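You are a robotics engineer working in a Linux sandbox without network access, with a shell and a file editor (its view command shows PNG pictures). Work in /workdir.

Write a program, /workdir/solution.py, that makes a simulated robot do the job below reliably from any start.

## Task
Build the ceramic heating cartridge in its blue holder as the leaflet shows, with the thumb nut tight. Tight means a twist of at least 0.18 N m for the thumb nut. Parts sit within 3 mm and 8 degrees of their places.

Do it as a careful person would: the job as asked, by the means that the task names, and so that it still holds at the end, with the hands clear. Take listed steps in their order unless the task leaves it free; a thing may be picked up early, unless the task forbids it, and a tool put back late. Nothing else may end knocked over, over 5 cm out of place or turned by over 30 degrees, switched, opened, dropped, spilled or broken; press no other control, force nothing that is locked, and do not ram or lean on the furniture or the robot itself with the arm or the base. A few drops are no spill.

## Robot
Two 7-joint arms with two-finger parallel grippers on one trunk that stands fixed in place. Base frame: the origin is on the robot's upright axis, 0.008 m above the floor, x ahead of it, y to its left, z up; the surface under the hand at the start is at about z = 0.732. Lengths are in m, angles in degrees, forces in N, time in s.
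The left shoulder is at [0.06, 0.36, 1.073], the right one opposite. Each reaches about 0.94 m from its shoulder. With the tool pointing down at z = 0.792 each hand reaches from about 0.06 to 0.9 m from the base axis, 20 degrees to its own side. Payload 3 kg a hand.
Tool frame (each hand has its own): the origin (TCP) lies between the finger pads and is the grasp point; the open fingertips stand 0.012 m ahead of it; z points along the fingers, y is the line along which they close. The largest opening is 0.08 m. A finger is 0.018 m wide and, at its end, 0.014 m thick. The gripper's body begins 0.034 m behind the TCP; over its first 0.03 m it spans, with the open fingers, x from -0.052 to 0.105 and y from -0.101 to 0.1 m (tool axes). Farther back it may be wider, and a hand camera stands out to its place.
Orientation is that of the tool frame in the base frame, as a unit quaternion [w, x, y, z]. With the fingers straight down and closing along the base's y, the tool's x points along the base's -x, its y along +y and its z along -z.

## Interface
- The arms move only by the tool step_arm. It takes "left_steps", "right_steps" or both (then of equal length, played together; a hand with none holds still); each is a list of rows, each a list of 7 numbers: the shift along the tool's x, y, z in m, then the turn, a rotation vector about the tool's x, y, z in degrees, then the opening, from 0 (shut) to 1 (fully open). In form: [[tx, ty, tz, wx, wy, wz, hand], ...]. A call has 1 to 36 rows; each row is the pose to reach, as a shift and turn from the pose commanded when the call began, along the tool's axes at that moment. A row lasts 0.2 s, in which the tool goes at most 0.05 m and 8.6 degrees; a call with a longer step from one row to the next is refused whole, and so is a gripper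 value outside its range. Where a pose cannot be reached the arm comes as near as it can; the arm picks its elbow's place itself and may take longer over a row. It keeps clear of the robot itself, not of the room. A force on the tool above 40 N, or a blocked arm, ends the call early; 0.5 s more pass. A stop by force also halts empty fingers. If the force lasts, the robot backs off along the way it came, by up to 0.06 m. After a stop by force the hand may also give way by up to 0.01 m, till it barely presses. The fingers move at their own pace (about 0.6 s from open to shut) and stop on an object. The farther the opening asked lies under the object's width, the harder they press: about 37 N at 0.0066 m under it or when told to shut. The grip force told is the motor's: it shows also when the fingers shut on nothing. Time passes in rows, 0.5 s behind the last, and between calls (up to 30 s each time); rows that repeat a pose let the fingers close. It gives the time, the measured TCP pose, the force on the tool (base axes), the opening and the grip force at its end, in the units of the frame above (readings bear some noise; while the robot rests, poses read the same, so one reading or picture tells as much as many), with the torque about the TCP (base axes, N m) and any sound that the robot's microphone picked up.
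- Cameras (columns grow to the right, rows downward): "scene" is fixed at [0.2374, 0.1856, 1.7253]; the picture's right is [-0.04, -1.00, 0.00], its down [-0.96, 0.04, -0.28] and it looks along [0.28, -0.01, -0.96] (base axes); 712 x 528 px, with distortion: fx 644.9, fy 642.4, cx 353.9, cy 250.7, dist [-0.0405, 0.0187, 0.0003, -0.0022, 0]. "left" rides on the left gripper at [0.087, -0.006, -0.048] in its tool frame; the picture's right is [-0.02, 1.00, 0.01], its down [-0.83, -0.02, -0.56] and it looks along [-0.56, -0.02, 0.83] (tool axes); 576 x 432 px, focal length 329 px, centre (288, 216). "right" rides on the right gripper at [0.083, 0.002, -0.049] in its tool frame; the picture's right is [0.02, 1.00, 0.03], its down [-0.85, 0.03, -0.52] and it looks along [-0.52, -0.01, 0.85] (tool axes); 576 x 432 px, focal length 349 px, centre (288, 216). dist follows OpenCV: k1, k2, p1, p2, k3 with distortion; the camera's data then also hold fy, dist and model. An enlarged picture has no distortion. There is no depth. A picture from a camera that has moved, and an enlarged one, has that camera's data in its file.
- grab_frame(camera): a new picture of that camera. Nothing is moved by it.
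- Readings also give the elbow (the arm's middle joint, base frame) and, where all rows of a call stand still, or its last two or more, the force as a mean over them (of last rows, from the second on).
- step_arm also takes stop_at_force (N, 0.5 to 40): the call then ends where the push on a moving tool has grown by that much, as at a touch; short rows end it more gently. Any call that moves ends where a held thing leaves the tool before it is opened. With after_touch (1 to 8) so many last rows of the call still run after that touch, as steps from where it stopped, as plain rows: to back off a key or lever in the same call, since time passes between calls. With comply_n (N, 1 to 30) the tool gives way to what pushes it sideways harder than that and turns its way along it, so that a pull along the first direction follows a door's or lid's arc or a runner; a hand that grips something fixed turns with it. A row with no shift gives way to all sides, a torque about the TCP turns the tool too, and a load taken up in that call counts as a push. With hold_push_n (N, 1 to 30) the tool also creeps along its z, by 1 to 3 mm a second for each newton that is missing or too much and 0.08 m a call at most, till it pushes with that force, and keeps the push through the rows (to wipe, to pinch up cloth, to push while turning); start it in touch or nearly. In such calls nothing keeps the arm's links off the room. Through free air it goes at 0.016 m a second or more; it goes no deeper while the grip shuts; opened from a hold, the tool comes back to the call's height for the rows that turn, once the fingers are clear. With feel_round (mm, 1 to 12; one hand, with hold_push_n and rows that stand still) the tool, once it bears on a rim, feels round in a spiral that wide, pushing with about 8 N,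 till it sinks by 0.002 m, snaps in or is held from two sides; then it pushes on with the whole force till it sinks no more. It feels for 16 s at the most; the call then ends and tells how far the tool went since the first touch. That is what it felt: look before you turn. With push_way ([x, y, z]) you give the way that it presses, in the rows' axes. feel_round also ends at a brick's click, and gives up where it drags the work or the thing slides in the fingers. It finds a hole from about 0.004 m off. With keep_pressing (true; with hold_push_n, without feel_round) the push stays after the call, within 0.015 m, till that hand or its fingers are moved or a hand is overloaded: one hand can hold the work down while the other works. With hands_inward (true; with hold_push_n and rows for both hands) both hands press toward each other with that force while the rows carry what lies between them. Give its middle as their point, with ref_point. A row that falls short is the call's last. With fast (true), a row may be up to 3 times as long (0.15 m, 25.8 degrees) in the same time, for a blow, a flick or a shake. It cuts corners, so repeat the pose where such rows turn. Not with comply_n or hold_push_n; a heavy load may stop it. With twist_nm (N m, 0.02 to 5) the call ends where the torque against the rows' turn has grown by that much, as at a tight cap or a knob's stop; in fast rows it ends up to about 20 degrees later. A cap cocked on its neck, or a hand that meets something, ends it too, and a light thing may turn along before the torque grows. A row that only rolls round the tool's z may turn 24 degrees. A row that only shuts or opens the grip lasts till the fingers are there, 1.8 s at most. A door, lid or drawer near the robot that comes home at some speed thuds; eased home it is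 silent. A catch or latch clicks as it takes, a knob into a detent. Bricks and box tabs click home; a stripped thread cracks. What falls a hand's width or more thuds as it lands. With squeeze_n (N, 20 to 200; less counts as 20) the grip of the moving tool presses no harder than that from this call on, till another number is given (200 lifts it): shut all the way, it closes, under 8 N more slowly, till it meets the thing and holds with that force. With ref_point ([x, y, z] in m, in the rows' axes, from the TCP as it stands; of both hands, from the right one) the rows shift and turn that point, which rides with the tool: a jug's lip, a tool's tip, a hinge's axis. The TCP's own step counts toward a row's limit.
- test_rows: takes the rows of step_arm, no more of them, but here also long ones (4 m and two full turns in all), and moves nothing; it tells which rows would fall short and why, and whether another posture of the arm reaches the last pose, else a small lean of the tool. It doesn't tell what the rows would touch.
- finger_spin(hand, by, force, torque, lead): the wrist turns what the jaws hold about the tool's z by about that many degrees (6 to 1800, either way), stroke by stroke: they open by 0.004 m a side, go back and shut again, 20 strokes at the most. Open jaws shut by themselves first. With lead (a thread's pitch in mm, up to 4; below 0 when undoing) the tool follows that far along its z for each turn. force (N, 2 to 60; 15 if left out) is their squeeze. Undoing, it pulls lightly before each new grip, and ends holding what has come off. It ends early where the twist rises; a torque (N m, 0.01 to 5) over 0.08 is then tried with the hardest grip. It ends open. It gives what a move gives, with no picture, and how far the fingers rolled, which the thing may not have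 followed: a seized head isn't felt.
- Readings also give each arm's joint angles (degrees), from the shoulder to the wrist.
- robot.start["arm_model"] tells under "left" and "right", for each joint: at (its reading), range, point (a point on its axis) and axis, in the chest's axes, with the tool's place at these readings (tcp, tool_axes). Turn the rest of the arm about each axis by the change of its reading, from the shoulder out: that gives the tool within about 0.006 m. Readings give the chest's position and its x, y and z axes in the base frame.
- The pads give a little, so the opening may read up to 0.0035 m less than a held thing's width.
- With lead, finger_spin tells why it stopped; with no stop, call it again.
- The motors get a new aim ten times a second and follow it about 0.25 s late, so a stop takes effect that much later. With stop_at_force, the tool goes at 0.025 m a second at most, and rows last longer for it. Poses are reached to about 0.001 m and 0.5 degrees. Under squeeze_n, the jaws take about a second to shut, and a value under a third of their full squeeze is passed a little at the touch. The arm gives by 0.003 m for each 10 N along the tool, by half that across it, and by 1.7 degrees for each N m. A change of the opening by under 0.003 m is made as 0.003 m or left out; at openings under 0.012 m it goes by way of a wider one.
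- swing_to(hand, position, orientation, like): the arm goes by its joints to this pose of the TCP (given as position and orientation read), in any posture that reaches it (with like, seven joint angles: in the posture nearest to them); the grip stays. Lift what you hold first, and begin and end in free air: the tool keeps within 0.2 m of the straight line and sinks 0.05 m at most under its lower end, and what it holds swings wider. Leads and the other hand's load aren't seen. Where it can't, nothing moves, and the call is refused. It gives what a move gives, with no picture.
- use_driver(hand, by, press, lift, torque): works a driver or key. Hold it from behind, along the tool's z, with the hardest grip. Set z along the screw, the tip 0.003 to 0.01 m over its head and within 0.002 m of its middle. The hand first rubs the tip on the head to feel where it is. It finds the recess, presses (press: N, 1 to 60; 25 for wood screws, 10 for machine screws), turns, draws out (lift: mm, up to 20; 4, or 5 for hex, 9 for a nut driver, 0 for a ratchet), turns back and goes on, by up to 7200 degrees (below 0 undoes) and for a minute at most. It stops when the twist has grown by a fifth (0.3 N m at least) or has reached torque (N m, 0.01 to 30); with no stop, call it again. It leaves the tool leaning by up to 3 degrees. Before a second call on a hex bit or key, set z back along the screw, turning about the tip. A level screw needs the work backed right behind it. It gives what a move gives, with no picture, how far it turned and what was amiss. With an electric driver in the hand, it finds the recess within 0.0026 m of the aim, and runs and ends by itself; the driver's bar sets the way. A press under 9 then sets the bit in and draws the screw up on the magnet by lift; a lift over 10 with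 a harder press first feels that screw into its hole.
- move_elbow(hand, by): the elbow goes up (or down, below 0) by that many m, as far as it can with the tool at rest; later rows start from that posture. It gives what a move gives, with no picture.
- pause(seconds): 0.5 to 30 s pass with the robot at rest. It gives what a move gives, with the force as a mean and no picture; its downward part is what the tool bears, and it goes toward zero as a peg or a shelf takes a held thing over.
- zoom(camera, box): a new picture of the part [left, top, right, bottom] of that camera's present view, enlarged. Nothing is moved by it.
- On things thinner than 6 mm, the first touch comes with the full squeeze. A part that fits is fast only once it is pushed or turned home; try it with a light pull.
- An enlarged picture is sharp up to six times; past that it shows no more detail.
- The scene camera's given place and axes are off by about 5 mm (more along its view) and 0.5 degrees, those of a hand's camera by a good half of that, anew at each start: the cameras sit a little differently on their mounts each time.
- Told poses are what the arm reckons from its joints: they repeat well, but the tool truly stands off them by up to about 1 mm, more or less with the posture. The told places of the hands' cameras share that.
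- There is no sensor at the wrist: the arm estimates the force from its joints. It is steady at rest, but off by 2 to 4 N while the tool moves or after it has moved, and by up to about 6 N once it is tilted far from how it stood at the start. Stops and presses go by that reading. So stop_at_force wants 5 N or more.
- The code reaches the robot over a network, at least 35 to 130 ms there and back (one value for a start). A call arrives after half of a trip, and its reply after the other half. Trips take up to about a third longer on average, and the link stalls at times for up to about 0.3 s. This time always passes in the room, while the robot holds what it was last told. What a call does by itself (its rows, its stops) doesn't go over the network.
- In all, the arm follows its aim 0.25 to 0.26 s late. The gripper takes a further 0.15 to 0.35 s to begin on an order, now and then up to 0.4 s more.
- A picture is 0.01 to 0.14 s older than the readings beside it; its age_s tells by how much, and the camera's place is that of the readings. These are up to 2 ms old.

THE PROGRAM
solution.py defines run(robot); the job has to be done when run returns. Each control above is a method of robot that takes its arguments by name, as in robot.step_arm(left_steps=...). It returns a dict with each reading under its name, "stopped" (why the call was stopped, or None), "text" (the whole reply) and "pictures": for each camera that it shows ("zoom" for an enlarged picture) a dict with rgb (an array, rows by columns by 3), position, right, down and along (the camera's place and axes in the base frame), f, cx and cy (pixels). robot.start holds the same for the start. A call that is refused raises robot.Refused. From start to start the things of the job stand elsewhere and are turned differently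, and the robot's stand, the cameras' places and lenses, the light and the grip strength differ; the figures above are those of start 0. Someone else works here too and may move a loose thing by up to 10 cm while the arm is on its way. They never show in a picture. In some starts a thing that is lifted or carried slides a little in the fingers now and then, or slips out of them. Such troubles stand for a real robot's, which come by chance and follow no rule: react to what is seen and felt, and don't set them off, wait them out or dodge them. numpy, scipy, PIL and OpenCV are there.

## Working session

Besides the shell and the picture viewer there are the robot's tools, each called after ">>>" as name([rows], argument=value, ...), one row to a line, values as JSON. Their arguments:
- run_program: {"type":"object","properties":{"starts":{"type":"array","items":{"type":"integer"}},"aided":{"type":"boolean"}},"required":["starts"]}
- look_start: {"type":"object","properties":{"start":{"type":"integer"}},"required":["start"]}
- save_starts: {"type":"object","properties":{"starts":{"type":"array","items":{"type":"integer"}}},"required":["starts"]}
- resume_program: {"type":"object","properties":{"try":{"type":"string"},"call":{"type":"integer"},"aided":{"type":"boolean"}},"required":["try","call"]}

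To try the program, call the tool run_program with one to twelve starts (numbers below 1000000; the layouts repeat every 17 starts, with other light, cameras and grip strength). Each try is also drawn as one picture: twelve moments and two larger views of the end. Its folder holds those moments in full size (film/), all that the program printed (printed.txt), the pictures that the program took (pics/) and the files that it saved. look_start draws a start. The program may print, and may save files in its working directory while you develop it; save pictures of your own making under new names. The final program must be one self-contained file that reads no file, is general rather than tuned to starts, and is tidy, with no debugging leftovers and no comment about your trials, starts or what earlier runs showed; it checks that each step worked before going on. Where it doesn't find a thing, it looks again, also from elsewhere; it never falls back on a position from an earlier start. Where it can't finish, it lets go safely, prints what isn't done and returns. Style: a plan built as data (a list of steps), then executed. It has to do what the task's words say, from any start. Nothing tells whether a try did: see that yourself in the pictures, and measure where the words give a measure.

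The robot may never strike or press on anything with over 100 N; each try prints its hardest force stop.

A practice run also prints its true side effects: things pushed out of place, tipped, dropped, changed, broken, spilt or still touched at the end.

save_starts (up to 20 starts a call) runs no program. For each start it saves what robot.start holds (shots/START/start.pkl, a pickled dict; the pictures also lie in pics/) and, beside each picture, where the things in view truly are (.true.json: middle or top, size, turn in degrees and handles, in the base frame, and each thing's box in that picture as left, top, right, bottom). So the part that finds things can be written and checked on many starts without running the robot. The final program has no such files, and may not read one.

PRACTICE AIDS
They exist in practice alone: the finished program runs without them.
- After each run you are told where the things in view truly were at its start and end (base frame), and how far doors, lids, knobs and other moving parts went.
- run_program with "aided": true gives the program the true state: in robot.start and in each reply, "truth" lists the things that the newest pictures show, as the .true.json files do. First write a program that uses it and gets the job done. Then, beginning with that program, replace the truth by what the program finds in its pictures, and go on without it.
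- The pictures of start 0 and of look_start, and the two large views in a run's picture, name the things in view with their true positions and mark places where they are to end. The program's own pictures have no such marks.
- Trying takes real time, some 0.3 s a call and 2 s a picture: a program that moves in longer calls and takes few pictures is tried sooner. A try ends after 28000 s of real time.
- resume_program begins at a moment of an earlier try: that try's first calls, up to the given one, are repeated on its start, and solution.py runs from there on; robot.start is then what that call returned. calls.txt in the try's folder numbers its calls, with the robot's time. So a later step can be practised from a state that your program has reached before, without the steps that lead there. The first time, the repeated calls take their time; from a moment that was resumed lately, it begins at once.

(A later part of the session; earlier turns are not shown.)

View /tmp/a.png

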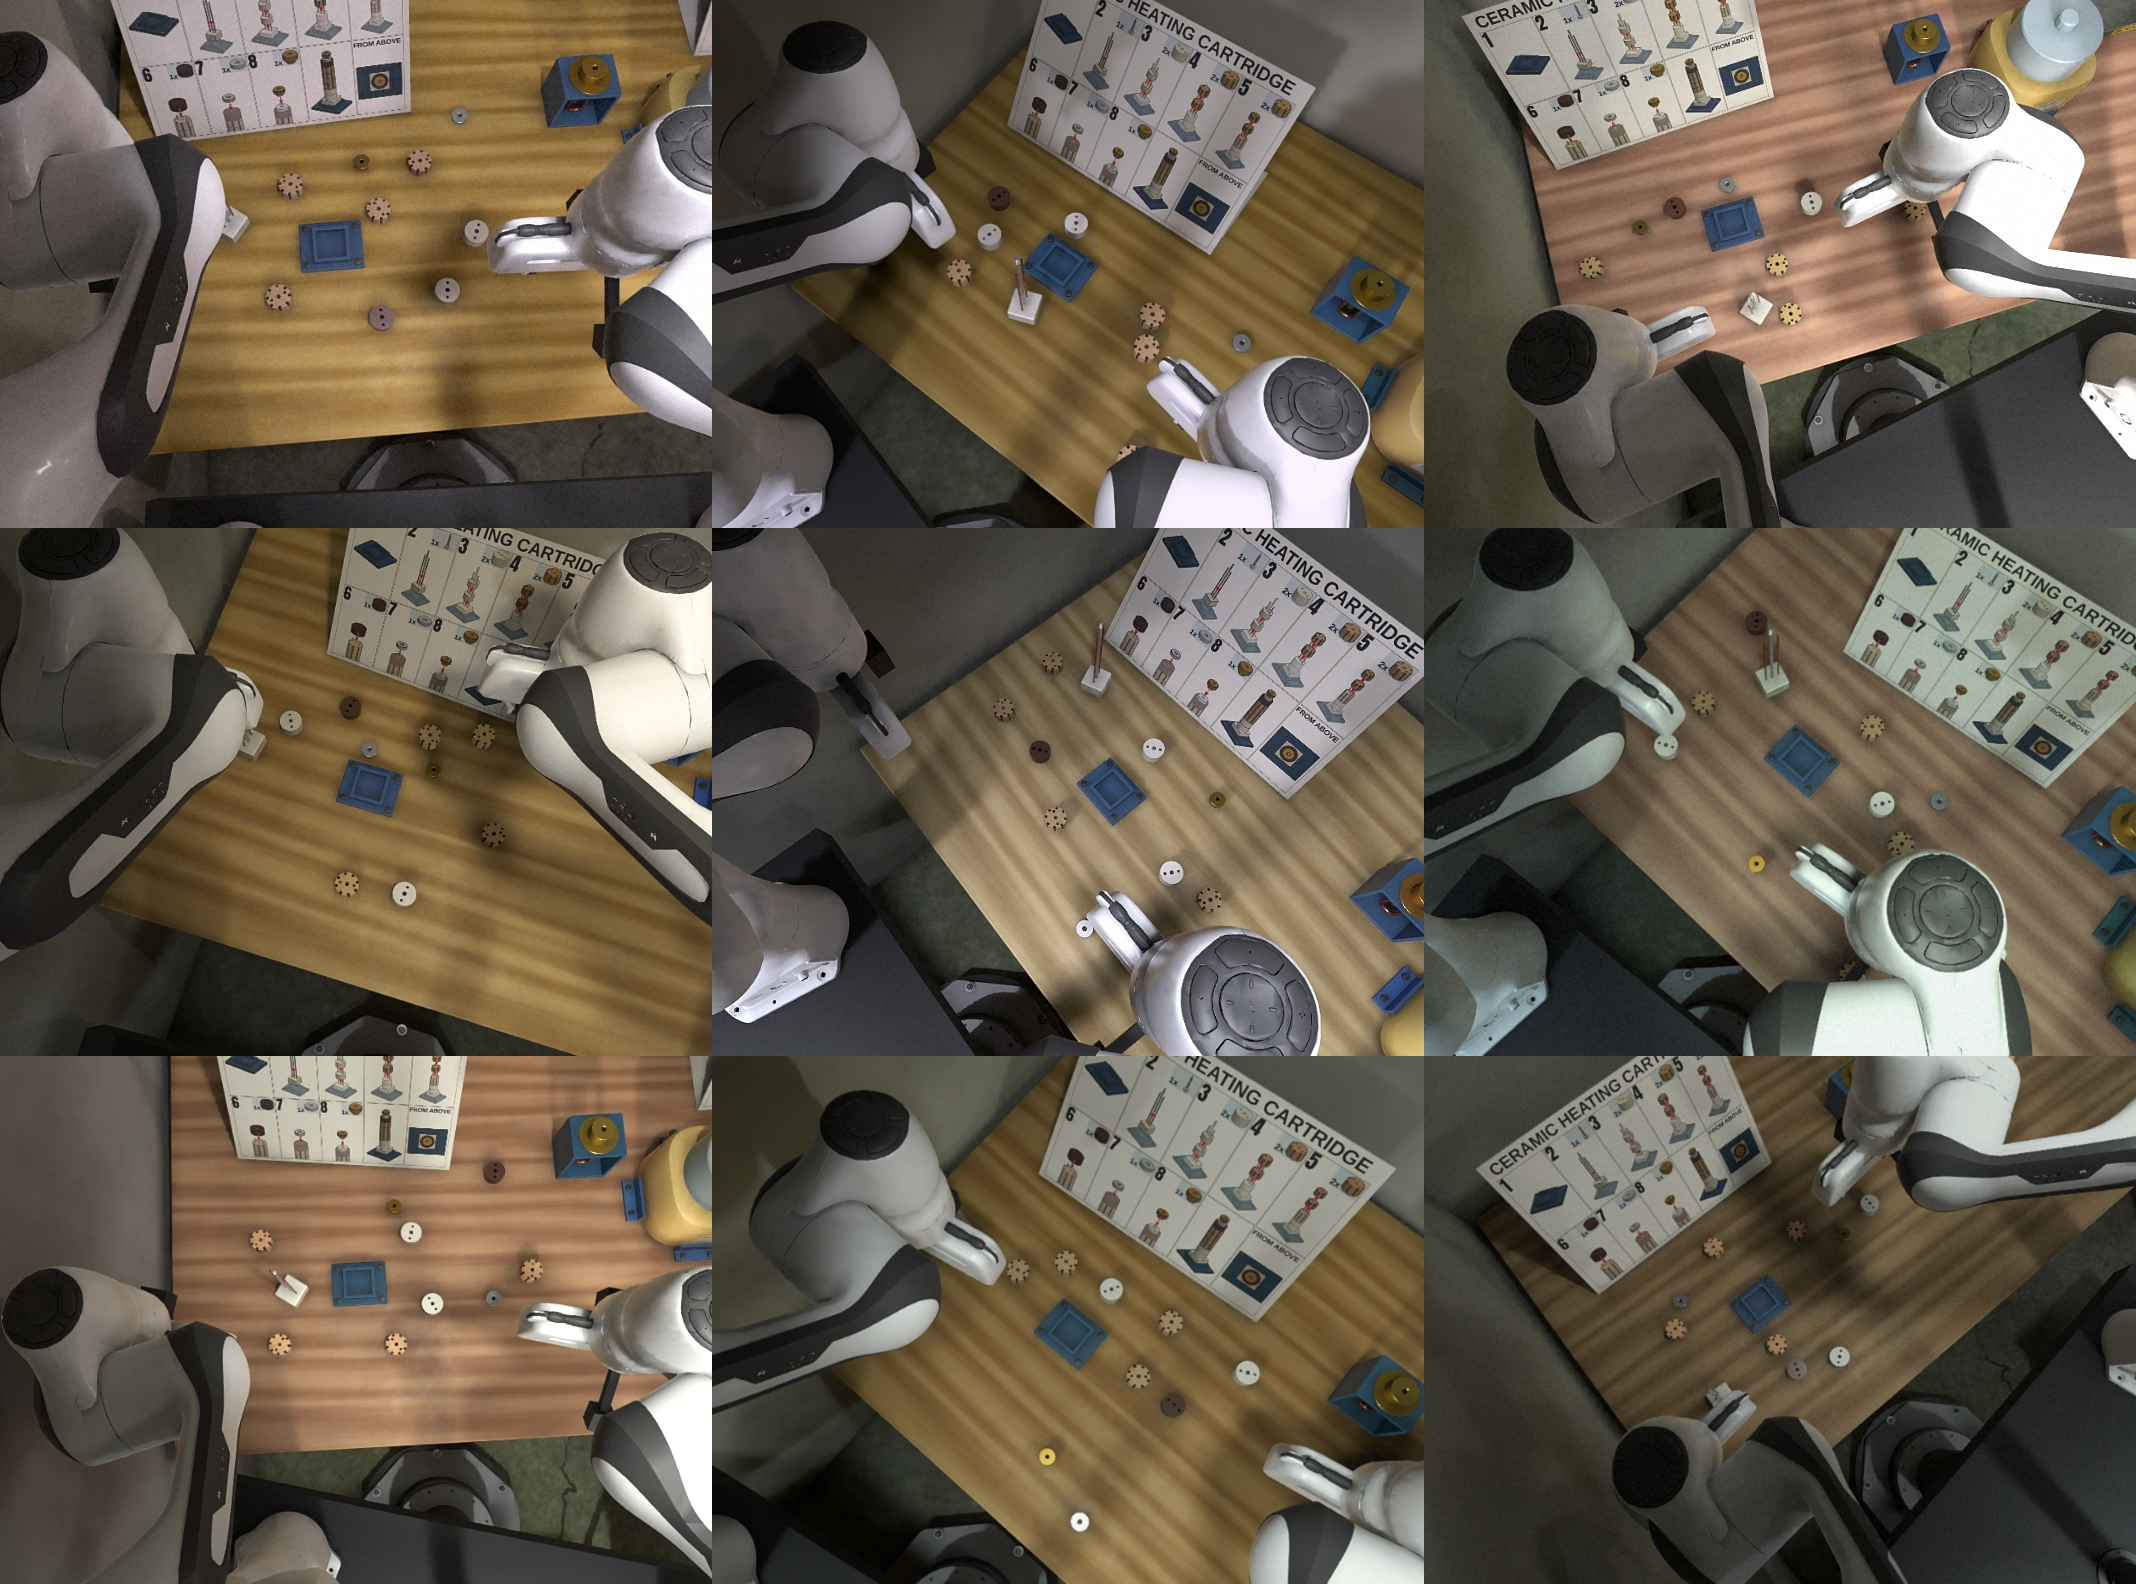

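View /tmp/b.png

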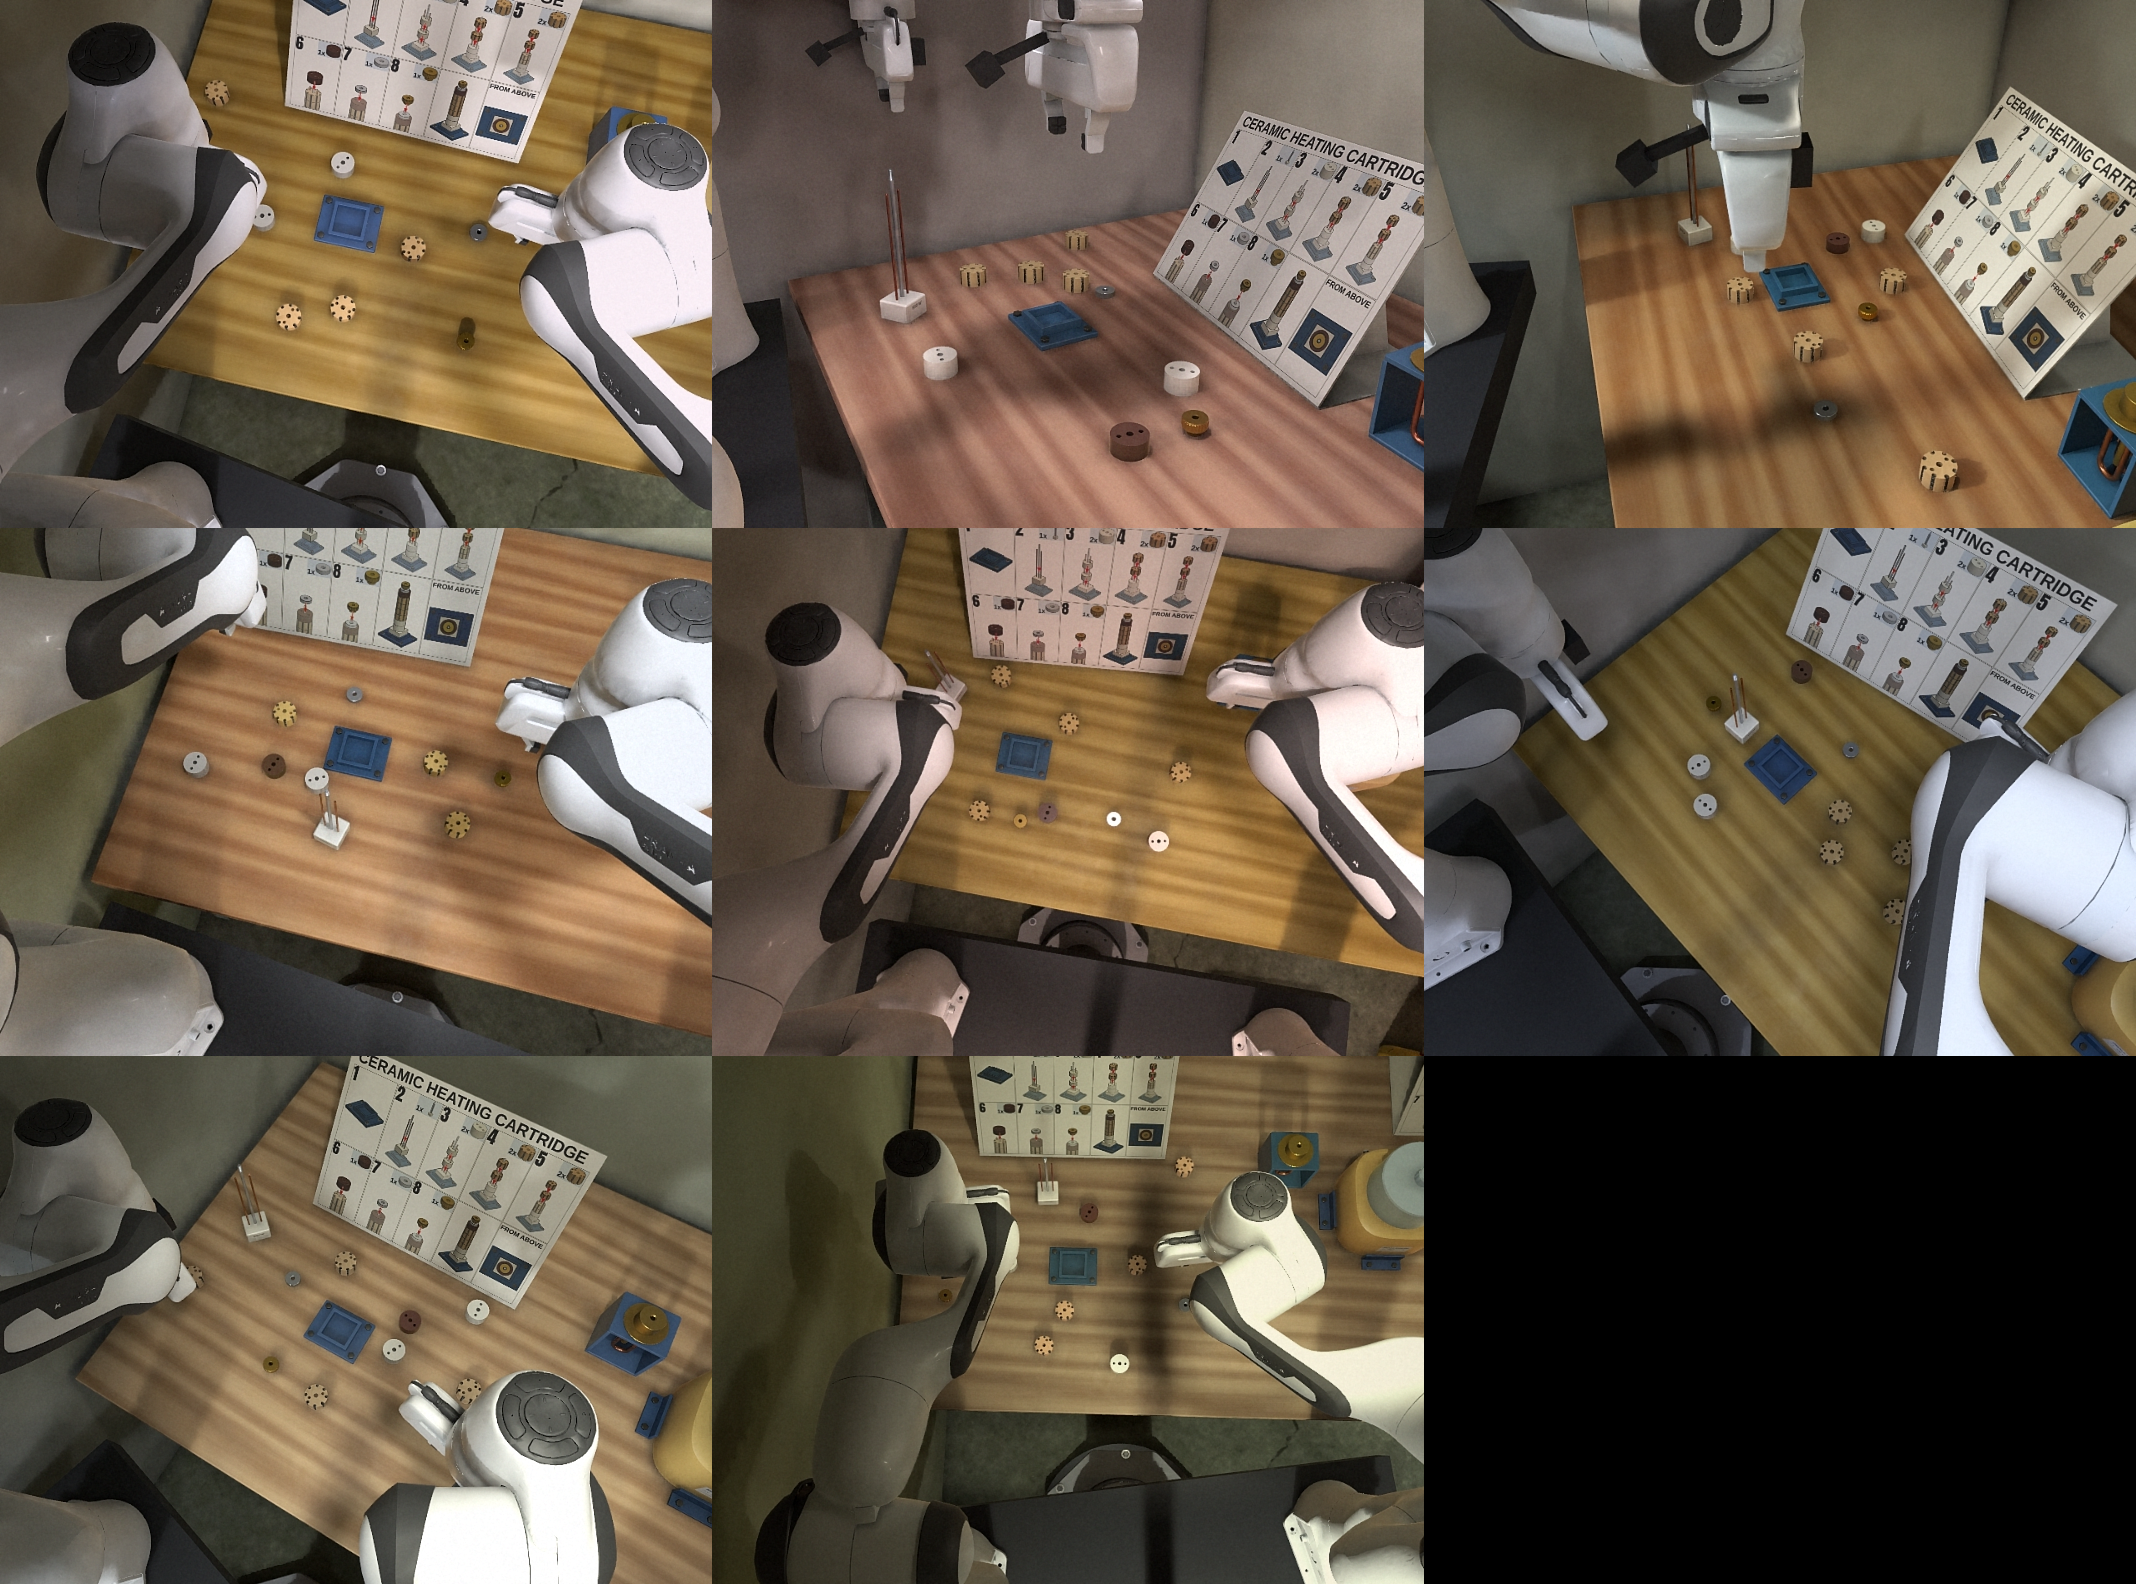

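```bash
cd /workdir && cat > solution.py <<'EOF'
import numpy as np, pickle
from PIL import Image
def run(robot):
    print(dir(robot))
    print({k:v for k,v in robot.start.items() if k not in('pictures','text')})
    def z(name,cam,box):
        r=robot.zoom(camera=cam,box=box)
        p=r['pictures']['zoom']
        print(name,{k:(v if k!='rgb' else v.shape) for k,v in p.items()}, r['text'][:300], list(r.keys()))
        Image.fromarray(p['rgb']).save(name+'.png')
    z('leaf','scene',[430,100,712,410])
    z('head','scene',[110,160,270,330])
    z('headtop','scene',[150,160,210,210])
    z('headbase','scene',[155,275,225,330])
    z('holder','scene',[285,290,395,360])
    z('segs','scene',[295,240,415,310])
    z('nut','scene',[385,350,515,470])
    z('nut2','scene',[455,400,510,445])
EOF
python3 - <<'EOF'
import json,pickle,numpy as np
for i in range(17):
    T={}
    for c in ('scene','left','right'):
        for t in json.load(open(f'/workdir/shots/{i}/pics/000_{c}.true.json'))['things']:
            T[(t['name'],tuple(t['centre']))]=t
    d=pickle.load(open(f'/workdir/shots/{i}/start.pkl','rb'))
    print('==',i,d['left_position'],d['right_position'],d['left_orientation'],d['right_orientation'],d['chest position'],[ (c,p['f'],p['rgb'].shape,p.get('dist')) for c,p in d['pictures'].items()], d['pictures']['scene']['position'])
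    for k,t in T.items(): print('   ',t['name'],t['centre'],t['size'],t['yaw'],t['tilt'],t['foot_top_z'])
EOF
```

```text
== 0 [0.4893, 0.4185, 1.0709] [0.4071, -0.0508, 1.0746] [0.0, 0.0, 1.0, 0.0] [0.0, 0.0, 1.0, 0.0] [-0.0001, 0.0002, 1.073] [('scene', 644.9, (528, 712, 3), array([-0.0405,  0.0187,  0.0003, -0.0022,  0.    ])), ('right', 348.8, (432, 576, 3), None), ('left', 329.4, (432, 576, 3), None)] [0.2374 0.1856 1.7253]
    terminal head [0.581, 0.374, 0.832] [0.044, 0.044, 0.201] 145.0 0 [0.732, 0.933]
    white spacer [0.455, 0.036, 0.743] [0.038, 0.038, 0.022] -6.0 0 [0.732, 0.754]
    white spacer [0.549, -0.019, 0.743] [0.038, 0.038, 0.022] -20.0 0 [0.732, 0.754]
    wound segment [0.642, 0.276, 0.743] [0.038, 0.038, 0.022] -119.0 0 [0.732, 0.754]
    wound segment [0.456, 0.297, 0.743] [0.038, 0.038, 0.022] -61.0 0 [0.732, 0.754]
    wound segment [0.594, 0.135, 0.743] [0.038, 0.038, 0.022] -146.0 0 [0.732, 0.754]
    wound segment [0.675, 0.063, 0.743] [0.038, 0.038, 0.022] 99.0 0 [0.732, 0.754]
    brown end piece [0.417, 0.139, 0.741] [0.038, 0.038, 0.018] 7.0 0 [0.732, 0.75]
    thick washer [0.763, -0.013, 0.736] [0.028, 0.027, 0.008] 139.0 0 [0.732, 0.74]
    thumb nut [0.679, 0.159, 0.741] [0.026, 0.025, 0.018] 83.0 0 [0.732, 0.75]
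== 1 [0.4147, 0.4328, 1.0131] [0.4832, -0.0458, 1.0118] [0.001, 0.0, 1.0, 0.001] [0.0, 0.0, 1.0, 0.0] [-0.0001, 0.0, 1.073] [('scene', 602.8, (528, 712, 3), array([ 0.0104, -0.0125, -0.0007,  0.0002,  0.    ])), ('right', 319.0, (432, 576, 3), None), ('left', 372.6, (432, 576, 3), None)] [0.3108 0.0161 1.6969]
    terminal head [0.487, 0.299, 0.844] [0.047, 0.047, 0.213] 32.0 0 [0.738, 0.95]
    white spacer [0.526, 0.437, 0.749] [0.04, 0.04, 0.023] 0.0 0 [0.738, 0.761]
    white spacer [0.652, 0.352, 0.749] [0.04, 0.04, 0.023] -136.0 0 [0.738, 0.761]
    wound segment [0.445, 0.01, 0.749] [0.04, 0.04, 0.023] -142.0 0 [0.738, 0.761]
    wound segment [0.585, 0.115, 0.749] [0.04, 0.04, 0.023] 157.0 0 [0.738, 0.761]
    wound segment [0.445, 0.42, 0.749] [0.04, 0.04, 0.023] -104.0 0 [0.738, 0.761]
    wound segment [0.631, 0.146, 0.749] [0.04, 0.04, 0.023] -117.0 0 [0.738, 0.761]
    brown end piece [0.588, 0.486, 0.747] [0.04, 0.04, 0.019] -3.0 0 [0.738, 0.757]
    thick washer [0.708, 0.016, 0.742] [0.03, 0.028, 0.009] 120.0 0 [0.738, 0.746]
    thumb nut [0.356, 0.538, 0.747] [0.028, 0.026, 0.019] 14.0 0 [0.738, 0.757]
    round cover [0.83, -0.276, 0.904] [0.143, 0.143, 0.094] -79.0 0 [0.857, 0.951]
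    copper short element [0.879, -0.063, 0.804] [0.069, 0.069, 0.119] -79.0 0 [0.745, 0.863]
== 2 [0.4279, 0.3479, 1.0761] [0.4833, -0.0496, 1.0343] [0.0, 0.001, 1.0, 0.001] [0.0, 0.0, 1.0, 0.0] [-0.0001, -0.0001, 1.0728] [('scene', 566.2, (528, 712, 3), array([-0.0344,  0.0098, -0.0005,  0.0014,  0.    ])), ('right', 352.9, (432, 576, 3), None), ('left', 378.4, (432, 576, 3), None)] [0.356  0.204  1.7732]
    terminal head [0.452, 0.193, 0.834] [0.045, 0.045, 0.206] 123.0 0 [0.731, 0.936]
    white spacer [0.613, -0.2, 0.742] [0.038, 0.038, 0.023] 119.0 0 [0.731, 0.753]
    white spacer [0.587, 0.015, 0.742] [0.038, 0.038, 0.023] 167.0 0 [0.731, 0.753]
    wound segment [0.416, 0.141, 0.742] [0.038, 0.038, 0.023] 167.0 0 [0.731, 0.753]
    wound segment [0.494, -0.156, 0.742] [0.038, 0.038, 0.023] -136.0 0 [0.731, 0.753]
    wound segment [0.509, 0.124, 0.742] [0.038, 0.038, 0.023] -106.0 0 [0.731, 0.753]
    wound segment [0.651, 0.437, 0.742] [0.038, 0.038, 0.023] 6.0 0 [0.731, 0.753]
    brown end piece [0.691, 0.251, 0.74] [0.038, 0.038, 0.019] -175.0 0 [0.731, 0.749]
    thick washer [0.691, 0.143, 0.735] [0.029, 0.027, 0.008] 58.0 0 [0.731, 0.739]
    thumb nut [0.683, 0.324, 0.74] [0.027, 0.025, 0.019] 81.0 0 [0.731, 0.749]
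    copper short element [0.767, -0.294, 0.796] [0.068, 0.068, 0.117] -99.0 0 [0.738, 0.855]
== 3 [0.5632, 0.3877, 1.0355] [0.6821, -0.0433, 0.9935] [0.0, 0.0, 1.0, 0.0] [0.0, 0.001, 1.0, 0.0] [-0.0, -0.0, 1.0731] [('scene', 583.6, (528, 712, 3), array([ 0.0141, -0.0126,  0.0003,  0.001 ,  0.    ])), ('right', 342.3, (432, 576, 3), None), ('left', 317.6, (432, 576, 3), None)] [0.3273 0.1259 1.6539]
    terminal head [0.639, 0.379, 0.841] [0.042, 0.042, 0.189] -13.0 0 [0.746, 0.935]
    white spacer [0.454, 0.081, 0.756] [0.035, 0.035, 0.021] -14.0 0 [0.746, 0.767]
    white spacer [0.691, 0.321, 0.756] [0.035, 0.035, 0.021] 24.0 0 [0.746, 0.767]
    wound segment [0.449, 0.169, 0.756] [0.035, 0.035, 0.021] -91.0 0 [0.746, 0.767]
    wound segment [0.576, -0.037, 0.756] [0.035, 0.035, 0.021] 111.0 0 [0.746, 0.767]
    wound segment [0.717, 0.091, 0.756] [0.035, 0.035, 0.021] -148.0 0 [0.746, 0.767]
    wound segment [0.739, 0.005, 0.756] [0.035, 0.035, 0.021] -53.0 0 [0.746, 0.767]
    brown end piece [0.741, 0.231, 0.755] [0.035, 0.035, 0.017] -18.0 0 [0.746, 0.763]
    thick washer [0.676, 0.184, 0.75] [0.026, 0.025, 0.008] -59.0 0 [0.746, 0.754]
    thumb nut [0.661, 0.074, 0.755] [0.025, 0.023, 0.017] -155.0 0 [0.746, 0.763]
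    cartridge leaflet [0.891, 0.082, 0.873] [0.402, 0.184, 0.254] -100.0 0 [0.746, 1.0]
    copper short element [0.804, -0.274, 0.815] [0.071, 0.071, 0.123] -94.0 0 [0.753, 0.876]
== 4 [0.3495, 0.42, 1.0834] [0.4095, -0.0319, 1.0826] [-0.001, 0.001, 1.0, -0.002] [0.0, 0.001, 1.0, 0.0] [-0.0002, -0.0, 1.0729] [('scene', 557.5, (528, 712, 3), array([ 0.0314, -0.0128, -0.0006,  0.0031,  0.    ])), ('right', 312.7, (432, 576, 3), None), ('left', 379.4, (432, 576, 3), None)] [0.3542 0.0385 1.6694]
    terminal head [0.71, 0.404, 0.832] [0.043, 0.043, 0.197] -155.0 0 [0.734, 0.931]
    white spacer [0.7, 0.234, 0.745] [0.037, 0.037, 0.022] 126.0 0 [0.734, 0.755]
    white spacer [0.576, 0.053, 0.745] [0.037, 0.037, 0.022] 150.0 0 [0.734, 0.755]
    wound segment [0.672, 0.484, 0.745] [0.037, 0.037, 0.022] -108.0 0 [0.734, 0.755]
    wound segment [0.542, 0.466, 0.745] [0.037, 0.037, 0.022] -116.0 0 [0.734, 0.755]
    wound segment [0.594, -0.019, 0.745] [0.037, 0.037, 0.022] 168.0 0 [0.734, 0.755]
    wound segment [0.487, 0.245, 0.745] [0.037, 0.037, 0.022] 68.0 0 [0.734, 0.755]
    brown end piece [0.543, 0.361, 0.743] [0.037, 0.037, 0.018] 126.0 0 [0.734, 0.751]
    thick washer [0.409, 0.075, 0.738] [0.028, 0.026, 0.008] 29.0 0 [0.734, 0.742]
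    thumb nut [0.723, 0.096, 0.743] [0.026, 0.024, 0.018] 99.0 0 [0.734, 0.751]
== 5 [0.4529, 0.3586, 1.047] [0.4088, -0.0369, 1.0911] [0.0, -0.001, 1.0, 0.0] [0.0, 0.0, 1.0, 0.0] [-0.0001, -0.0001, 1.0731] [('scene', 646.9, (528, 712, 3), array([0.0225, 0.0014, 0.0019, 0.    , 0.    ])), ('right', 321.6, (432, 576, 3), None), ('left', 346.2, (432, 576, 3), None)] [0.3384 0.0308 1.7558]
    terminal head [0.666, 0.293, 0.845] [0.043, 0.043, 0.197] -27.0 0 [0.747, 0.944]
    white spacer [0.599, 0.027, 0.758] [0.037, 0.037, 0.022] 140.0 0 [0.747, 0.769]
    white spacer [0.472, 0.362, 0.758] [0.037, 0.037, 0.022] -71.0 0 [0.747, 0.769]
    wound segment [0.36, -0.082, 0.758] [0.037, 0.037, 0.022] -65.0 0 [0.747, 0.769]
    wound segment [0.564, -0.033, 0.758] [0.037, 0.037, 0.022] -3.0 0 [0.747, 0.769]
    wound segment [0.566, 0.36, 0.758] [0.037, 0.037, 0.022] -144.0 0 [0.747, 0.769]
    wound segment [0.695, 0.112, 0.758] [0.037, 0.037, 0.022] -52.0 0 [0.747, 0.769]
    brown end piece [0.735, 0.378, 0.756] [0.037, 0.037, 0.018] -151.0 0 [0.747, 0.765]
    thick washer [0.659, -0.043, 0.751] [0.028, 0.026, 0.008] 167.0 0 [0.747, 0.755]
    thumb nut [0.406, 0.13, 0.756] [0.026, 0.024, 0.018] 48.0 0 [0.747, 0.765]
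== 6 [0.3886, 0.5448, 1.0273] [0.4852, 0.0142, 1.0654] [0.0, -0.001, 1.0, 0.0] [0.0, 0.0, 1.0, 0.0] [0.0001, 0.0, 1.073] [('scene', 558.1, (528, 712, 3), array([-0.0095, -0.0012, -0.0019,  0.0011,  0.    ])), ('right', 368.3, (432, 576, 3), None), ('left', 373.0, (432, 576, 3), None)] [0.3893 0.2585 1.7549]
    terminal head [0.517, 0.45, 0.836] [0.044, 0.044, 0.201] 70.0 0 [0.735, 0.936]
    white spacer [0.542, 0.194, 0.746] [0.037, 0.037, 0.022] -138.0 0 [0.735, 0.757]
    white spacer [0.666, 0.256, 0.746] [0.037, 0.037, 0.022] 178.0 0 [0.735, 0.757]
    wound segment [0.457, 0.244, 0.746] [0.037, 0.037, 0.022] -128.0 0 [0.735, 0.757]
    wound segment [0.416, 0.45, 0.746] [0.037, 0.037, 0.022] -18.0 0 [0.735, 0.757]
    wound segment [0.639, 0.026, 0.746] [0.037, 0.037, 0.022] -172.0 0 [0.735, 0.757]
    wound segment [0.598, 0.526, 0.746] [0.037, 0.037, 0.022] -32.0 0 [0.735, 0.757]
    brown end piece [0.814, 0.124, 0.744] [0.037, 0.037, 0.018] 5.0 0 [0.735, 0.753]
    thick washer [0.576, 0.084, 0.739] [0.028, 0.027, 0.008] 123.0 0 [0.735, 0.743]
    thumb nut [0.711, 0.297, 0.744] [0.026, 0.025, 0.018] 66.0 0 [0.735, 0.753]
== 7 [0.6014, 0.2355, 1.0098] [0.5686, -0.3272, 1.0048] [0.0, 0.0, 1.0, 0.0] [0.0, 0.0, 1.0, 0.0] [-0.0, -0.0, 1.0731] [('scene', 606.6, (528, 712, 3), array([ 0.0298, -0.0119, -0.0015,  0.0003,  0.    ])), ('right', 392.3, (432, 576, 3), None), ('left', 382.3, (432, 576, 3), None)] [ 0.4442 -0.0312  1.7312]
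    terminal head [0.707, 0.321, 0.843] [0.043, 0.043, 0.197] 66.0 0 [0.745, 0.941]
    white spacer [0.738, 0.033, 0.756] [0.037, 0.037, 0.022] 140.0 0 [0.745, 0.767]
    white spacer [0.723, -0.222, 0.756] [0.037, 0.037, 0.022] 104.0 0 [0.745, 0.767]
    wound segment [0.742, 0.122, 0.756] [0.037, 0.037, 0.022] 75.0 0 [0.745, 0.767]
    wound segment [0.632, -0.074, 0.756] [0.037, 0.037, 0.022] -64.0 0 [0.745, 0.767]
    wound segment [0.69, 0.185, 0.756] [0.037, 0.037, 0.022] -88.0 0 [0.745, 0.767]
    wound segment [0.737, -0.078, 0.756] [0.037, 0.037, 0.022] 2.0 0 [0.745, 0.767]
    brown end piece [0.62, -0.144, 0.754] [0.037, 0.037, 0.018] -106.0 0 [0.745, 0.763]
    thick washer [0.391, -0.101, 0.749] [0.028, 0.026, 0.008] 158.0 0 [0.745, 0.753]
    thumb nut [0.451, -0.009, 0.754] [0.026, 0.024, 0.018] 100.0 0 [0.745, 0.763]
    copper short element [0.78, -0.406, 0.81] [0.068, 0.068, 0.117] -101.0 0 [0.752, 0.869]
    small boiler [0.666, -0.589, 0.82] [0.184, 0.205, 0.15] -101.0 0 [0.745, 0.895]
    cartridge leaflet [0.94, 0.01, 0.887] [0.451, 0.207, 0.285] -97.0 0 [0.745, 1.03]
== 8 [0.5083, 0.3403, 0.9718] [0.6266, -0.1221, 1.0097] [0.0, 0.0, 1.0, 0.0] [0.001, 0.0, 1.0, 0.0] [-0.0, 0.0, 1.073] [('scene', 506.3, (528, 712, 3), array([-0.0381,  0.0125,  0.0002, -0.    ,  0.    ])), ('right', 322.6, (432, 576, 3), None), ('left', 389.2, (432, 576, 3), None)] [0.4507 0.2435 1.7067]
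    terminal head [0.567, 0.274, 0.828] [0.043, 0.043, 0.197] -10.0 0 [0.73, 0.927]
    white spacer [0.462, 0.064, 0.741] [0.037, 0.037, 0.022] -59.0 0 [0.73, 0.752]
    white spacer [0.63, -0.21, 0.741] [0.037, 0.037, 0.022] 171.0 0 [0.73, 0.752]
    wound segment [0.564, 0.13, 0.741] [0.037, 0.037, 0.022] 173.0 0 [0.73, 0.752]
    wound segment [0.725, 0.244, 0.741] [0.037, 0.037, 0.022] 87.0 0 [0.73, 0.752]
    wound segment [0.698, -0.064, 0.741] [0.037, 0.037, 0.022] -144.0 0 [0.73, 0.752]
    wound segment [0.791, 0.077, 0.741] [0.037, 0.037, 0.022] -16.0 0 [0.73, 0.752]
    brown end piece [0.503, 0.137, 0.739] [0.037, 0.037, 0.018] -27.0 0 [0.73, 0.748]
    thick washer [0.763, 0.199, 0.734] [0.028, 0.026, 0.008] 50.0 0 [0.73, 0.738]
    thumb nut [0.624, -0.126, 0.739] [0.026, 0.024, 0.018] 80.0 0 [0.73, 0.748]
    copper short element [0.814, -0.36, 0.796] [0.068, 0.068, 0.117] -97.0 0 [0.737, 0.854]
    cartridge leaflet [0.968, 0.07, 0.871] [0.447, 0.205, 0.283] -96.0 0 [0.73, 1.013]
== 9 [0.4701, 0.4233, 1.0594] [0.5654, -0.0288, 1.0157] [0.0, 0.0, 1.0, 0.0] [0.0, 0.0, 1.0, 0.0] [0.0, -0.0001, 1.073] [('scene', 649.8, (528, 712, 3), array([-0.0345, -0.0009, -0.0003, -0.0008,  0.    ])), ('right', 374.8, (432, 576, 3), None), ('left', 373.0, (432, 576, 3), None)] [0.2546 0.1389 1.7929]
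    terminal head [0.548, 0.478, 0.849] [0.046, 0.046, 0.21] 127.0 0 [0.743, 0.954]
    white spacer [0.682, 0.306, 0.755] [0.039, 0.039, 0.023] -24.0 0 [0.743, 0.767]
    white spacer [0.544, 0.398, 0.755] [0.039, 0.039, 0.023] -60.0 0 [0.743, 0.767]
    wound segment [0.402, 0.294, 0.755] [0.039, 0.039, 0.023] -12.0 0 [0.743, 0.767]
    wound segment [0.581, 0.144, 0.755] [0.039, 0.039, 0.023] -21.0 0 [0.743, 0.767]
    wound segment [0.733, 0.566, 0.755] [0.039, 0.039, 0.023] -149.0 0 [0.743, 0.767]
    wound segment [0.445, 0.217, 0.755] [0.039, 0.039, 0.023] 76.0 0 [0.743, 0.767]
    brown end piece [0.729, -0.081, 0.753] [0.039, 0.039, 0.019] -115.0 0 [0.743, 0.762]
    thick washer [0.65, 0.049, 0.748] [0.029, 0.028, 0.008] 58.0 0 [0.743, 0.752]
    thumb nut [0.465, 0.014, 0.753] [0.027, 0.026, 0.019] 144.0 0 [0.743, 0.762]
    copper short element [0.869, -0.134, 0.811] [0.069, 0.069, 0.12] -82.0 0 [0.751, 0.871]
    round cover [0.809, -0.345, 0.912] [0.145, 0.145, 0.096] -82.0 0 [0.864, 0.96]
    cartridge leaflet [0.873, 0.243, 0.878] [0.425, 0.195, 0.269] -85.0 0 [0.743, 1.012]
== 10 [0.3556, 0.4676, 1.0393] [0.4783, 0.0814, 1.055] [-0.001, -0.003, 1.0, -0.003] [0.0, -0.001, 1.0, 0.0] [0.0, 0.0, 1.073] [('scene', 710.1, (528, 712, 3), array([-0.0357,  0.0159, -0.0016, -0.0006,  0.    ])), ('right', 362.7, (432, 576, 3), None), ('left', 330.9, (432, 576, 3), None)] [ 0.191  -0.5947  1.2066]
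    terminal head [0.327, 0.345, 0.857] [0.048, 0.048, 0.216] 43.0 0 [0.749, 0.965]
    white spacer [0.34, 0.171, 0.761] [0.04, 0.04, 0.024] -93.0 0 [0.749, 0.773]
    white spacer [0.595, 0.025, 0.761] [0.04, 0.04, 0.024] -44.0 0 [0.749, 0.773]
    wound segment [0.452, 0.422, 0.761] [0.04, 0.04, 0.024] -14.0 0 [0.749, 0.773]
    wound segment [0.542, 0.399, 0.761] [0.04, 0.04, 0.024] 109.0 0 [0.749, 0.773]
    wound segment [0.667, 0.505, 0.761] [0.04, 0.04, 0.024] -81.0 0 [0.749, 0.773]
    wound segment [0.594, 0.339, 0.761] [0.04, 0.04, 0.024] -16.0 0 [0.749, 0.773]
    brown end piece [0.483, -0.058, 0.759] [0.04, 0.04, 0.019] -3.0 0 [0.749, 0.768]
    thick washer [0.625, 0.298, 0.753] [0.03, 0.029, 0.009] 131.0 0 [0.749, 0.758]
    thumb nut [0.561, -0.058, 0.759] [0.028, 0.027, 0.019] -102.0 0 [0.749, 0.768]
    cartridge leaflet [0.813, 0.123, 0.879] [0.411, 0.189, 0.26] -92.0 0 [0.749, 1.009]
    copper short element [0.769, -0.18, 0.815] [0.068, 0.068, 0.118] -85.0 0 [0.756, 0.874]
== 11 [0.3681, 0.5049, 1.0585] [0.4786, 0.0782, 1.0307] [0.001, 0.0, 1.0, 0.0] [0.0, -0.001, 1.0, 0.0] [-0.0, 0.0, 1.0731] [('scene', 710.5, (528, 712, 3), array([ 0.0039,  0.0019, -0.0009,  0.0019,  0.    ])), ('right', 339.0, (432, 576, 3), None), ('left', 324.1, (432, 576, 3), None)] [ 0.4398 -0.4683  1.3585]
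    terminal head [0.422, 0.539, 0.839] [0.044, 0.044, 0.199] 114.0 0 [0.739, 0.938]
    white spacer [0.497, 0.499, 0.75] [0.037, 0.037, 0.022] 107.0 0 [0.739, 0.761]
    white spacer [0.713, 0.515, 0.75] [0.037, 0.037, 0.022] -80.0 0 [0.739, 0.761]
    wound segment [0.673, 0.02, 0.75] [0.037, 0.037, 0.022] 32.0 0 [0.739, 0.761]
    wound segment [0.485, 0.37, 0.75] [0.037, 0.037, 0.022] 100.0 0 [0.739, 0.761]
    wound segment [0.564, 0.236, 0.75] [0.037, 0.037, 0.022] 122.0 0 [0.739, 0.761]
    wound segment [0.711, 0.372, 0.75] [0.037, 0.037, 0.022] 154.0 0 [0.739, 0.761]
    brown end piece [0.649, 0.487, 0.748] [0.037, 0.037, 0.018] -170.0 0 [0.739, 0.757]
    thick washer [0.569, 0.127, 0.743] [0.028, 0.026, 0.008] -90.0 0 [0.739, 0.747]
    thumb nut [0.658, 0.302, 0.748] [0.026, 0.025, 0.018] -2.0 0 [0.739, 0.757]
    copper short element [0.861, 0.001, 0.805] [0.067, 0.067, 0.117] -79.0 0 [0.746, 0.863]
== 12 [0.4962, 0.4301, 1.0452] [0.4821, -0.0561, 1.0117] [0.0, 0.001, 1.0, 0.0] [0.0, 0.0, 1.0, 0.001] [-0.0002, 0.0002, 1.073] [('scene', 647.8, (528, 712, 3), array([ 0.0006,  0.0148, -0.0006,  0.0012,  0.    ])), ('right', 318.6, (432, 576, 3), None), ('left', 334.0, (432, 576, 3), None)] [0.1259 0.0866 1.7137]
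    terminal head [0.372, 0.215, 0.834] [0.043, 0.043, 0.195] -98.0 0 [0.736, 0.931]
    white spacer [0.405, 0.459, 0.747] [0.036, 0.036, 0.021] 175.0 0 [0.736, 0.758]
    white spacer [0.443, 0.265, 0.747] [0.036, 0.036, 0.021] 124.0 0 [0.736, 0.758]
    wound segment [0.636, -0.08, 0.747] [0.036, 0.036, 0.021] -40.0 0 [0.736, 0.758]
    wound segment [0.445, 0.035, 0.747] [0.036, 0.036, 0.021] -50.0 0 [0.736, 0.758]
    wound segment [0.537, 0.356, 0.747] [0.036, 0.036, 0.021] 90.0 0 [0.736, 0.758]
    wound segment [0.533, 0.096, 0.747] [0.036, 0.036, 0.021] 56.0 0 [0.736, 0.758]
    brown end piece [0.445, 0.34, 0.745] [0.036, 0.036, 0.018] -16.0 0 [0.736, 0.754]
    thick washer [0.611, 0.261, 0.74] [0.027, 0.026, 0.008] -85.0 0 [0.736, 0.744]
    thumb nut [0.542, -0.012, 0.745] [0.025, 0.024, 0.018] -121.0 0 [0.736, 0.754]
    copper short element [0.772, -0.187, 0.802] [0.068, 0.068, 0.118] -85.0 0 [0.743, 0.861]
    cartridge leaflet [0.796, 0.313, 0.869] [0.422, 0.193, 0.266] -83.0 0 [0.736, 1.003]
    round cover [0.702, -0.394, 0.901] [0.142, 0.142, 0.094] -85.0 0 [0.855, 0.948]
== 13 [0.5296, 0.4006, 1.0503] [0.6237, -0.1329, 1.0714] [0.0, 0.0, 1.0, 0.0] [0.0, -0.001, 1.0, 0.0] [-0.0, 0.0, 1.0729] [('scene', 487.9, (528, 712, 3), array([ 0.0259, -0.0234, -0.0007,  0.0005,  0.    ])), ('right', 328.1, (432, 576, 3), None), ('left', 351.1, (432, 576, 3), None)] [0.3676 0.1388 1.7693]
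    terminal head [0.668, 0.412, 0.854] [0.047, 0.047, 0.215] -24.0 0 [0.746, 0.962]
    white spacer [0.502, 0.449, 0.758] [0.04, 0.04, 0.024] -9.0 0 [0.746, 0.77]
    white spacer [0.42, -0.065, 0.758] [0.04, 0.04, 0.024] -78.0 0 [0.746, 0.77]
    wound segment [0.423, 0.307, 0.758] [0.04, 0.04, 0.024] -152.0 0 [0.746, 0.77]
    wound segment [0.713, 0.312, 0.758] [0.04, 0.04, 0.024] -154.0 0 [0.746, 0.77]
    wound segment [0.634, 0.154, 0.758] [0.04, 0.04, 0.024] 147.0 0 [0.746, 0.77]
    wound segment [0.568, -0.091, 0.758] [0.04, 0.04, 0.024] 123.0 0 [0.746, 0.77]
    brown end piece [0.442, 0.168, 0.756] [0.04, 0.04, 0.019] -11.0 0 [0.746, 0.766]
    thick washer [0.451, 0.03, 0.751] [0.03, 0.029, 0.009] -61.0 0 [0.746, 0.755]
    thumb nut [0.416, 0.221, 0.756] [0.028, 0.027, 0.019] 103.0 0 [0.746, 0.766]
    copper short element [0.765, -0.197, 0.811] [0.067, 0.067, 0.116] -91.0 0 [0.753, 0.869]
    round cover [0.672, -0.395, 0.908] [0.139, 0.139, 0.092] -91.0 0 [0.862, 0.954]
    small boiler [0.682, -0.396, 0.82] [0.182, 0.202, 0.148] -91.0 0 [0.746, 0.895]
    cartridge leaflet [0.867, 0.162, 0.889] [0.452, 0.207, 0.286] -86.0 0 [0.746, 1.032]
== 14 [0.3716, 0.3843, 1.0224] [0.6368, -0.0993, 1.0842] [0.001, 0.0, 1.0, 0.0] [0.0, -0.001, 1.0, 0.0] [-0.0001, 0.0001, 1.0729] [('scene', 604.2, (528, 712, 3), array([-0.0316, -0.0013,  0.0007, -0.001 ,  0.    ])), ('right', 352.9, (432, 576, 3), None), ('left', 349.8, (432, 576, 3), None)] [ 0.3521 -0.0392  1.6754]
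    terminal head [0.57, 0.3, 0.837] [0.042, 0.042, 0.192] 6.0 0 [0.741, 0.933]
    white spacer [0.437, 0.231, 0.752] [0.036, 0.036, 0.021] 98.0 0 [0.741, 0.762]
    white spacer [0.471, 0.29, 0.752] [0.036, 0.036, 0.021] 171.0 0 [0.741, 0.762]
    wound segment [0.551, -0.086, 0.752] [0.036, 0.036, 0.021] -86.0 0 [0.741, 0.762]
    wound segment [0.591, 0.084, 0.752] [0.036, 0.036, 0.021] -34.0 0 [0.741, 0.762]
    wound segment [0.624, -0.029, 0.752] [0.036, 0.036, 0.021] -167.0 0 [0.741, 0.762]
    wound segment [0.538, 0.045, 0.752] [0.036, 0.036, 0.021] 130.0 0 [0.741, 0.762]
    brown end piece [0.713, 0.311, 0.75] [0.036, 0.036, 0.017] 84.0 0 [0.741, 0.759]
    thick washer [0.679, 0.151, 0.745] [0.027, 0.026, 0.008] -148.0 0 [0.741, 0.749]
    thumb nut [0.56, 0.363, 0.75] [0.025, 0.024, 0.017] 109.0 0 [0.741, 0.759]
    copper short element [0.81, -0.216, 0.806] [0.067, 0.067, 0.116] -87.0 0 [0.748, 0.864]
    round cover [0.73, -0.42, 0.903] [0.139, 0.139, 0.092] -87.0 0 [0.858, 0.949]
    small boiler [0.741, -0.42, 0.816] [0.182, 0.203, 0.149] -87.0 0 [0.741, 0.89]
== 15 [0.3917, 0.5459, 0.9876] [0.4813, 0.0577, 1.0149] [-0.001, 0.0, 1.0, -0.001] [0.0, 0.0, 1.0, 0.001] [-0.0001, -0.0003, 1.0729] [('scene', 583.2, (528, 712, 3), array([-0.0269,  0.013 , -0.0013,  0.0019,  0.    ])), ('right', 384.4, (432, 576, 3), None), ('left', 354.0, (432, 576, 3), None)] [0.3252 0.0934 1.694 ]
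    terminal head [0.599, 0.609, 0.841] [0.044, 0.044, 0.2] 152.0 0 [0.741, 0.942]
    white spacer [0.757, 0.208, 0.752] [0.037, 0.037, 0.022] -164.0 0 [0.741, 0.763]
    white spacer [0.601, 0.261, 0.752] [0.037, 0.037, 0.022] 168.0 0 [0.741, 0.763]
    wound segment [0.663, 0.438, 0.752] [0.037, 0.037, 0.022] -11.0 0 [0.741, 0.763]
    wound segment [0.453, 0.298, 0.752] [0.037, 0.037, 0.022] 152.0 0 [0.741, 0.763]
    wound segment [0.448, 0.613, 0.752] [0.037, 0.037, 0.022] -172.0 0 [0.741, 0.763]
    wound segment [0.638, 0.126, 0.752] [0.037, 0.037, 0.022] -20.0 0 [0.741, 0.763]
    brown end piece [0.661, 0.279, 0.75] [0.037, 0.037, 0.018] -98.0 0 [0.741, 0.759]
    thick washer [0.576, 0.486, 0.745] [0.028, 0.027, 0.008] -34.0 0 [0.741, 0.749]
    thumb nut [0.438, 0.392, 0.75] [0.026, 0.025, 0.018] -19.0 0 [0.741, 0.759]
    copper short element [0.887, -0.005, 0.809] [0.07, 0.07, 0.122] -75.0 0 [0.748, 0.87]
== 16 [0.6298, 0.2717, 1.0533] [0.5264, -0.1434, 1.0456] [0.001, 0.0, 1.0, 0.0] [0.0, 0.001, 1.0, 0.0] [0.0, 0.0, 1.0728] [('scene', 710.1, (528, 712, 3), array([ 0.0251, -0.0078, -0.002 , -0.0001,  0.    ])), ('right', 390.6, (432, 576, 3), None), ('left', 352.3, (432, 576, 3), None)] [0.26   0.1286 2.1509]
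    terminal head [0.775, 0.106, 0.834] [0.043, 0.043, 0.196] 85.0 0 [0.736, 0.932]
    white spacer [0.636, 0.204, 0.746] [0.037, 0.037, 0.022] -118.0 0 [0.736, 0.757]
    white spacer [0.402, 0.005, 0.746] [0.037, 0.037, 0.022] 81.0 0 [0.736, 0.757]
    wound segment [0.6, -0.057, 0.746] [0.037, 0.037, 0.022] 14.0 0 [0.736, 0.757]
    wound segment [0.523, 0.101, 0.746] [0.037, 0.037, 0.022] 127.0 0 [0.736, 0.757]
    wound segment [0.799, -0.183, 0.746] [0.037, 0.037, 0.022] -45.0 0 [0.736, 0.757]
    wound segment [0.457, 0.15, 0.746] [0.037, 0.037, 0.022] -34.0 0 [0.736, 0.757]
    brown end piece [0.723, 0.026, 0.745] [0.037, 0.037, 0.018] 140.0 0 [0.736, 0.753]
    thick washer [0.507, -0.144, 0.74] [0.027, 0.026, 0.008] 65.0 0 [0.736, 0.744]
    thumb nut [0.582, 0.336, 0.745] [0.026, 0.024, 0.018] 164.0 0 [0.736, 0.753]
    copper short element [0.771, -0.385, 0.803] [0.07, 0.07, 0.121] -98.0 0 [0.743, 0.863]
```

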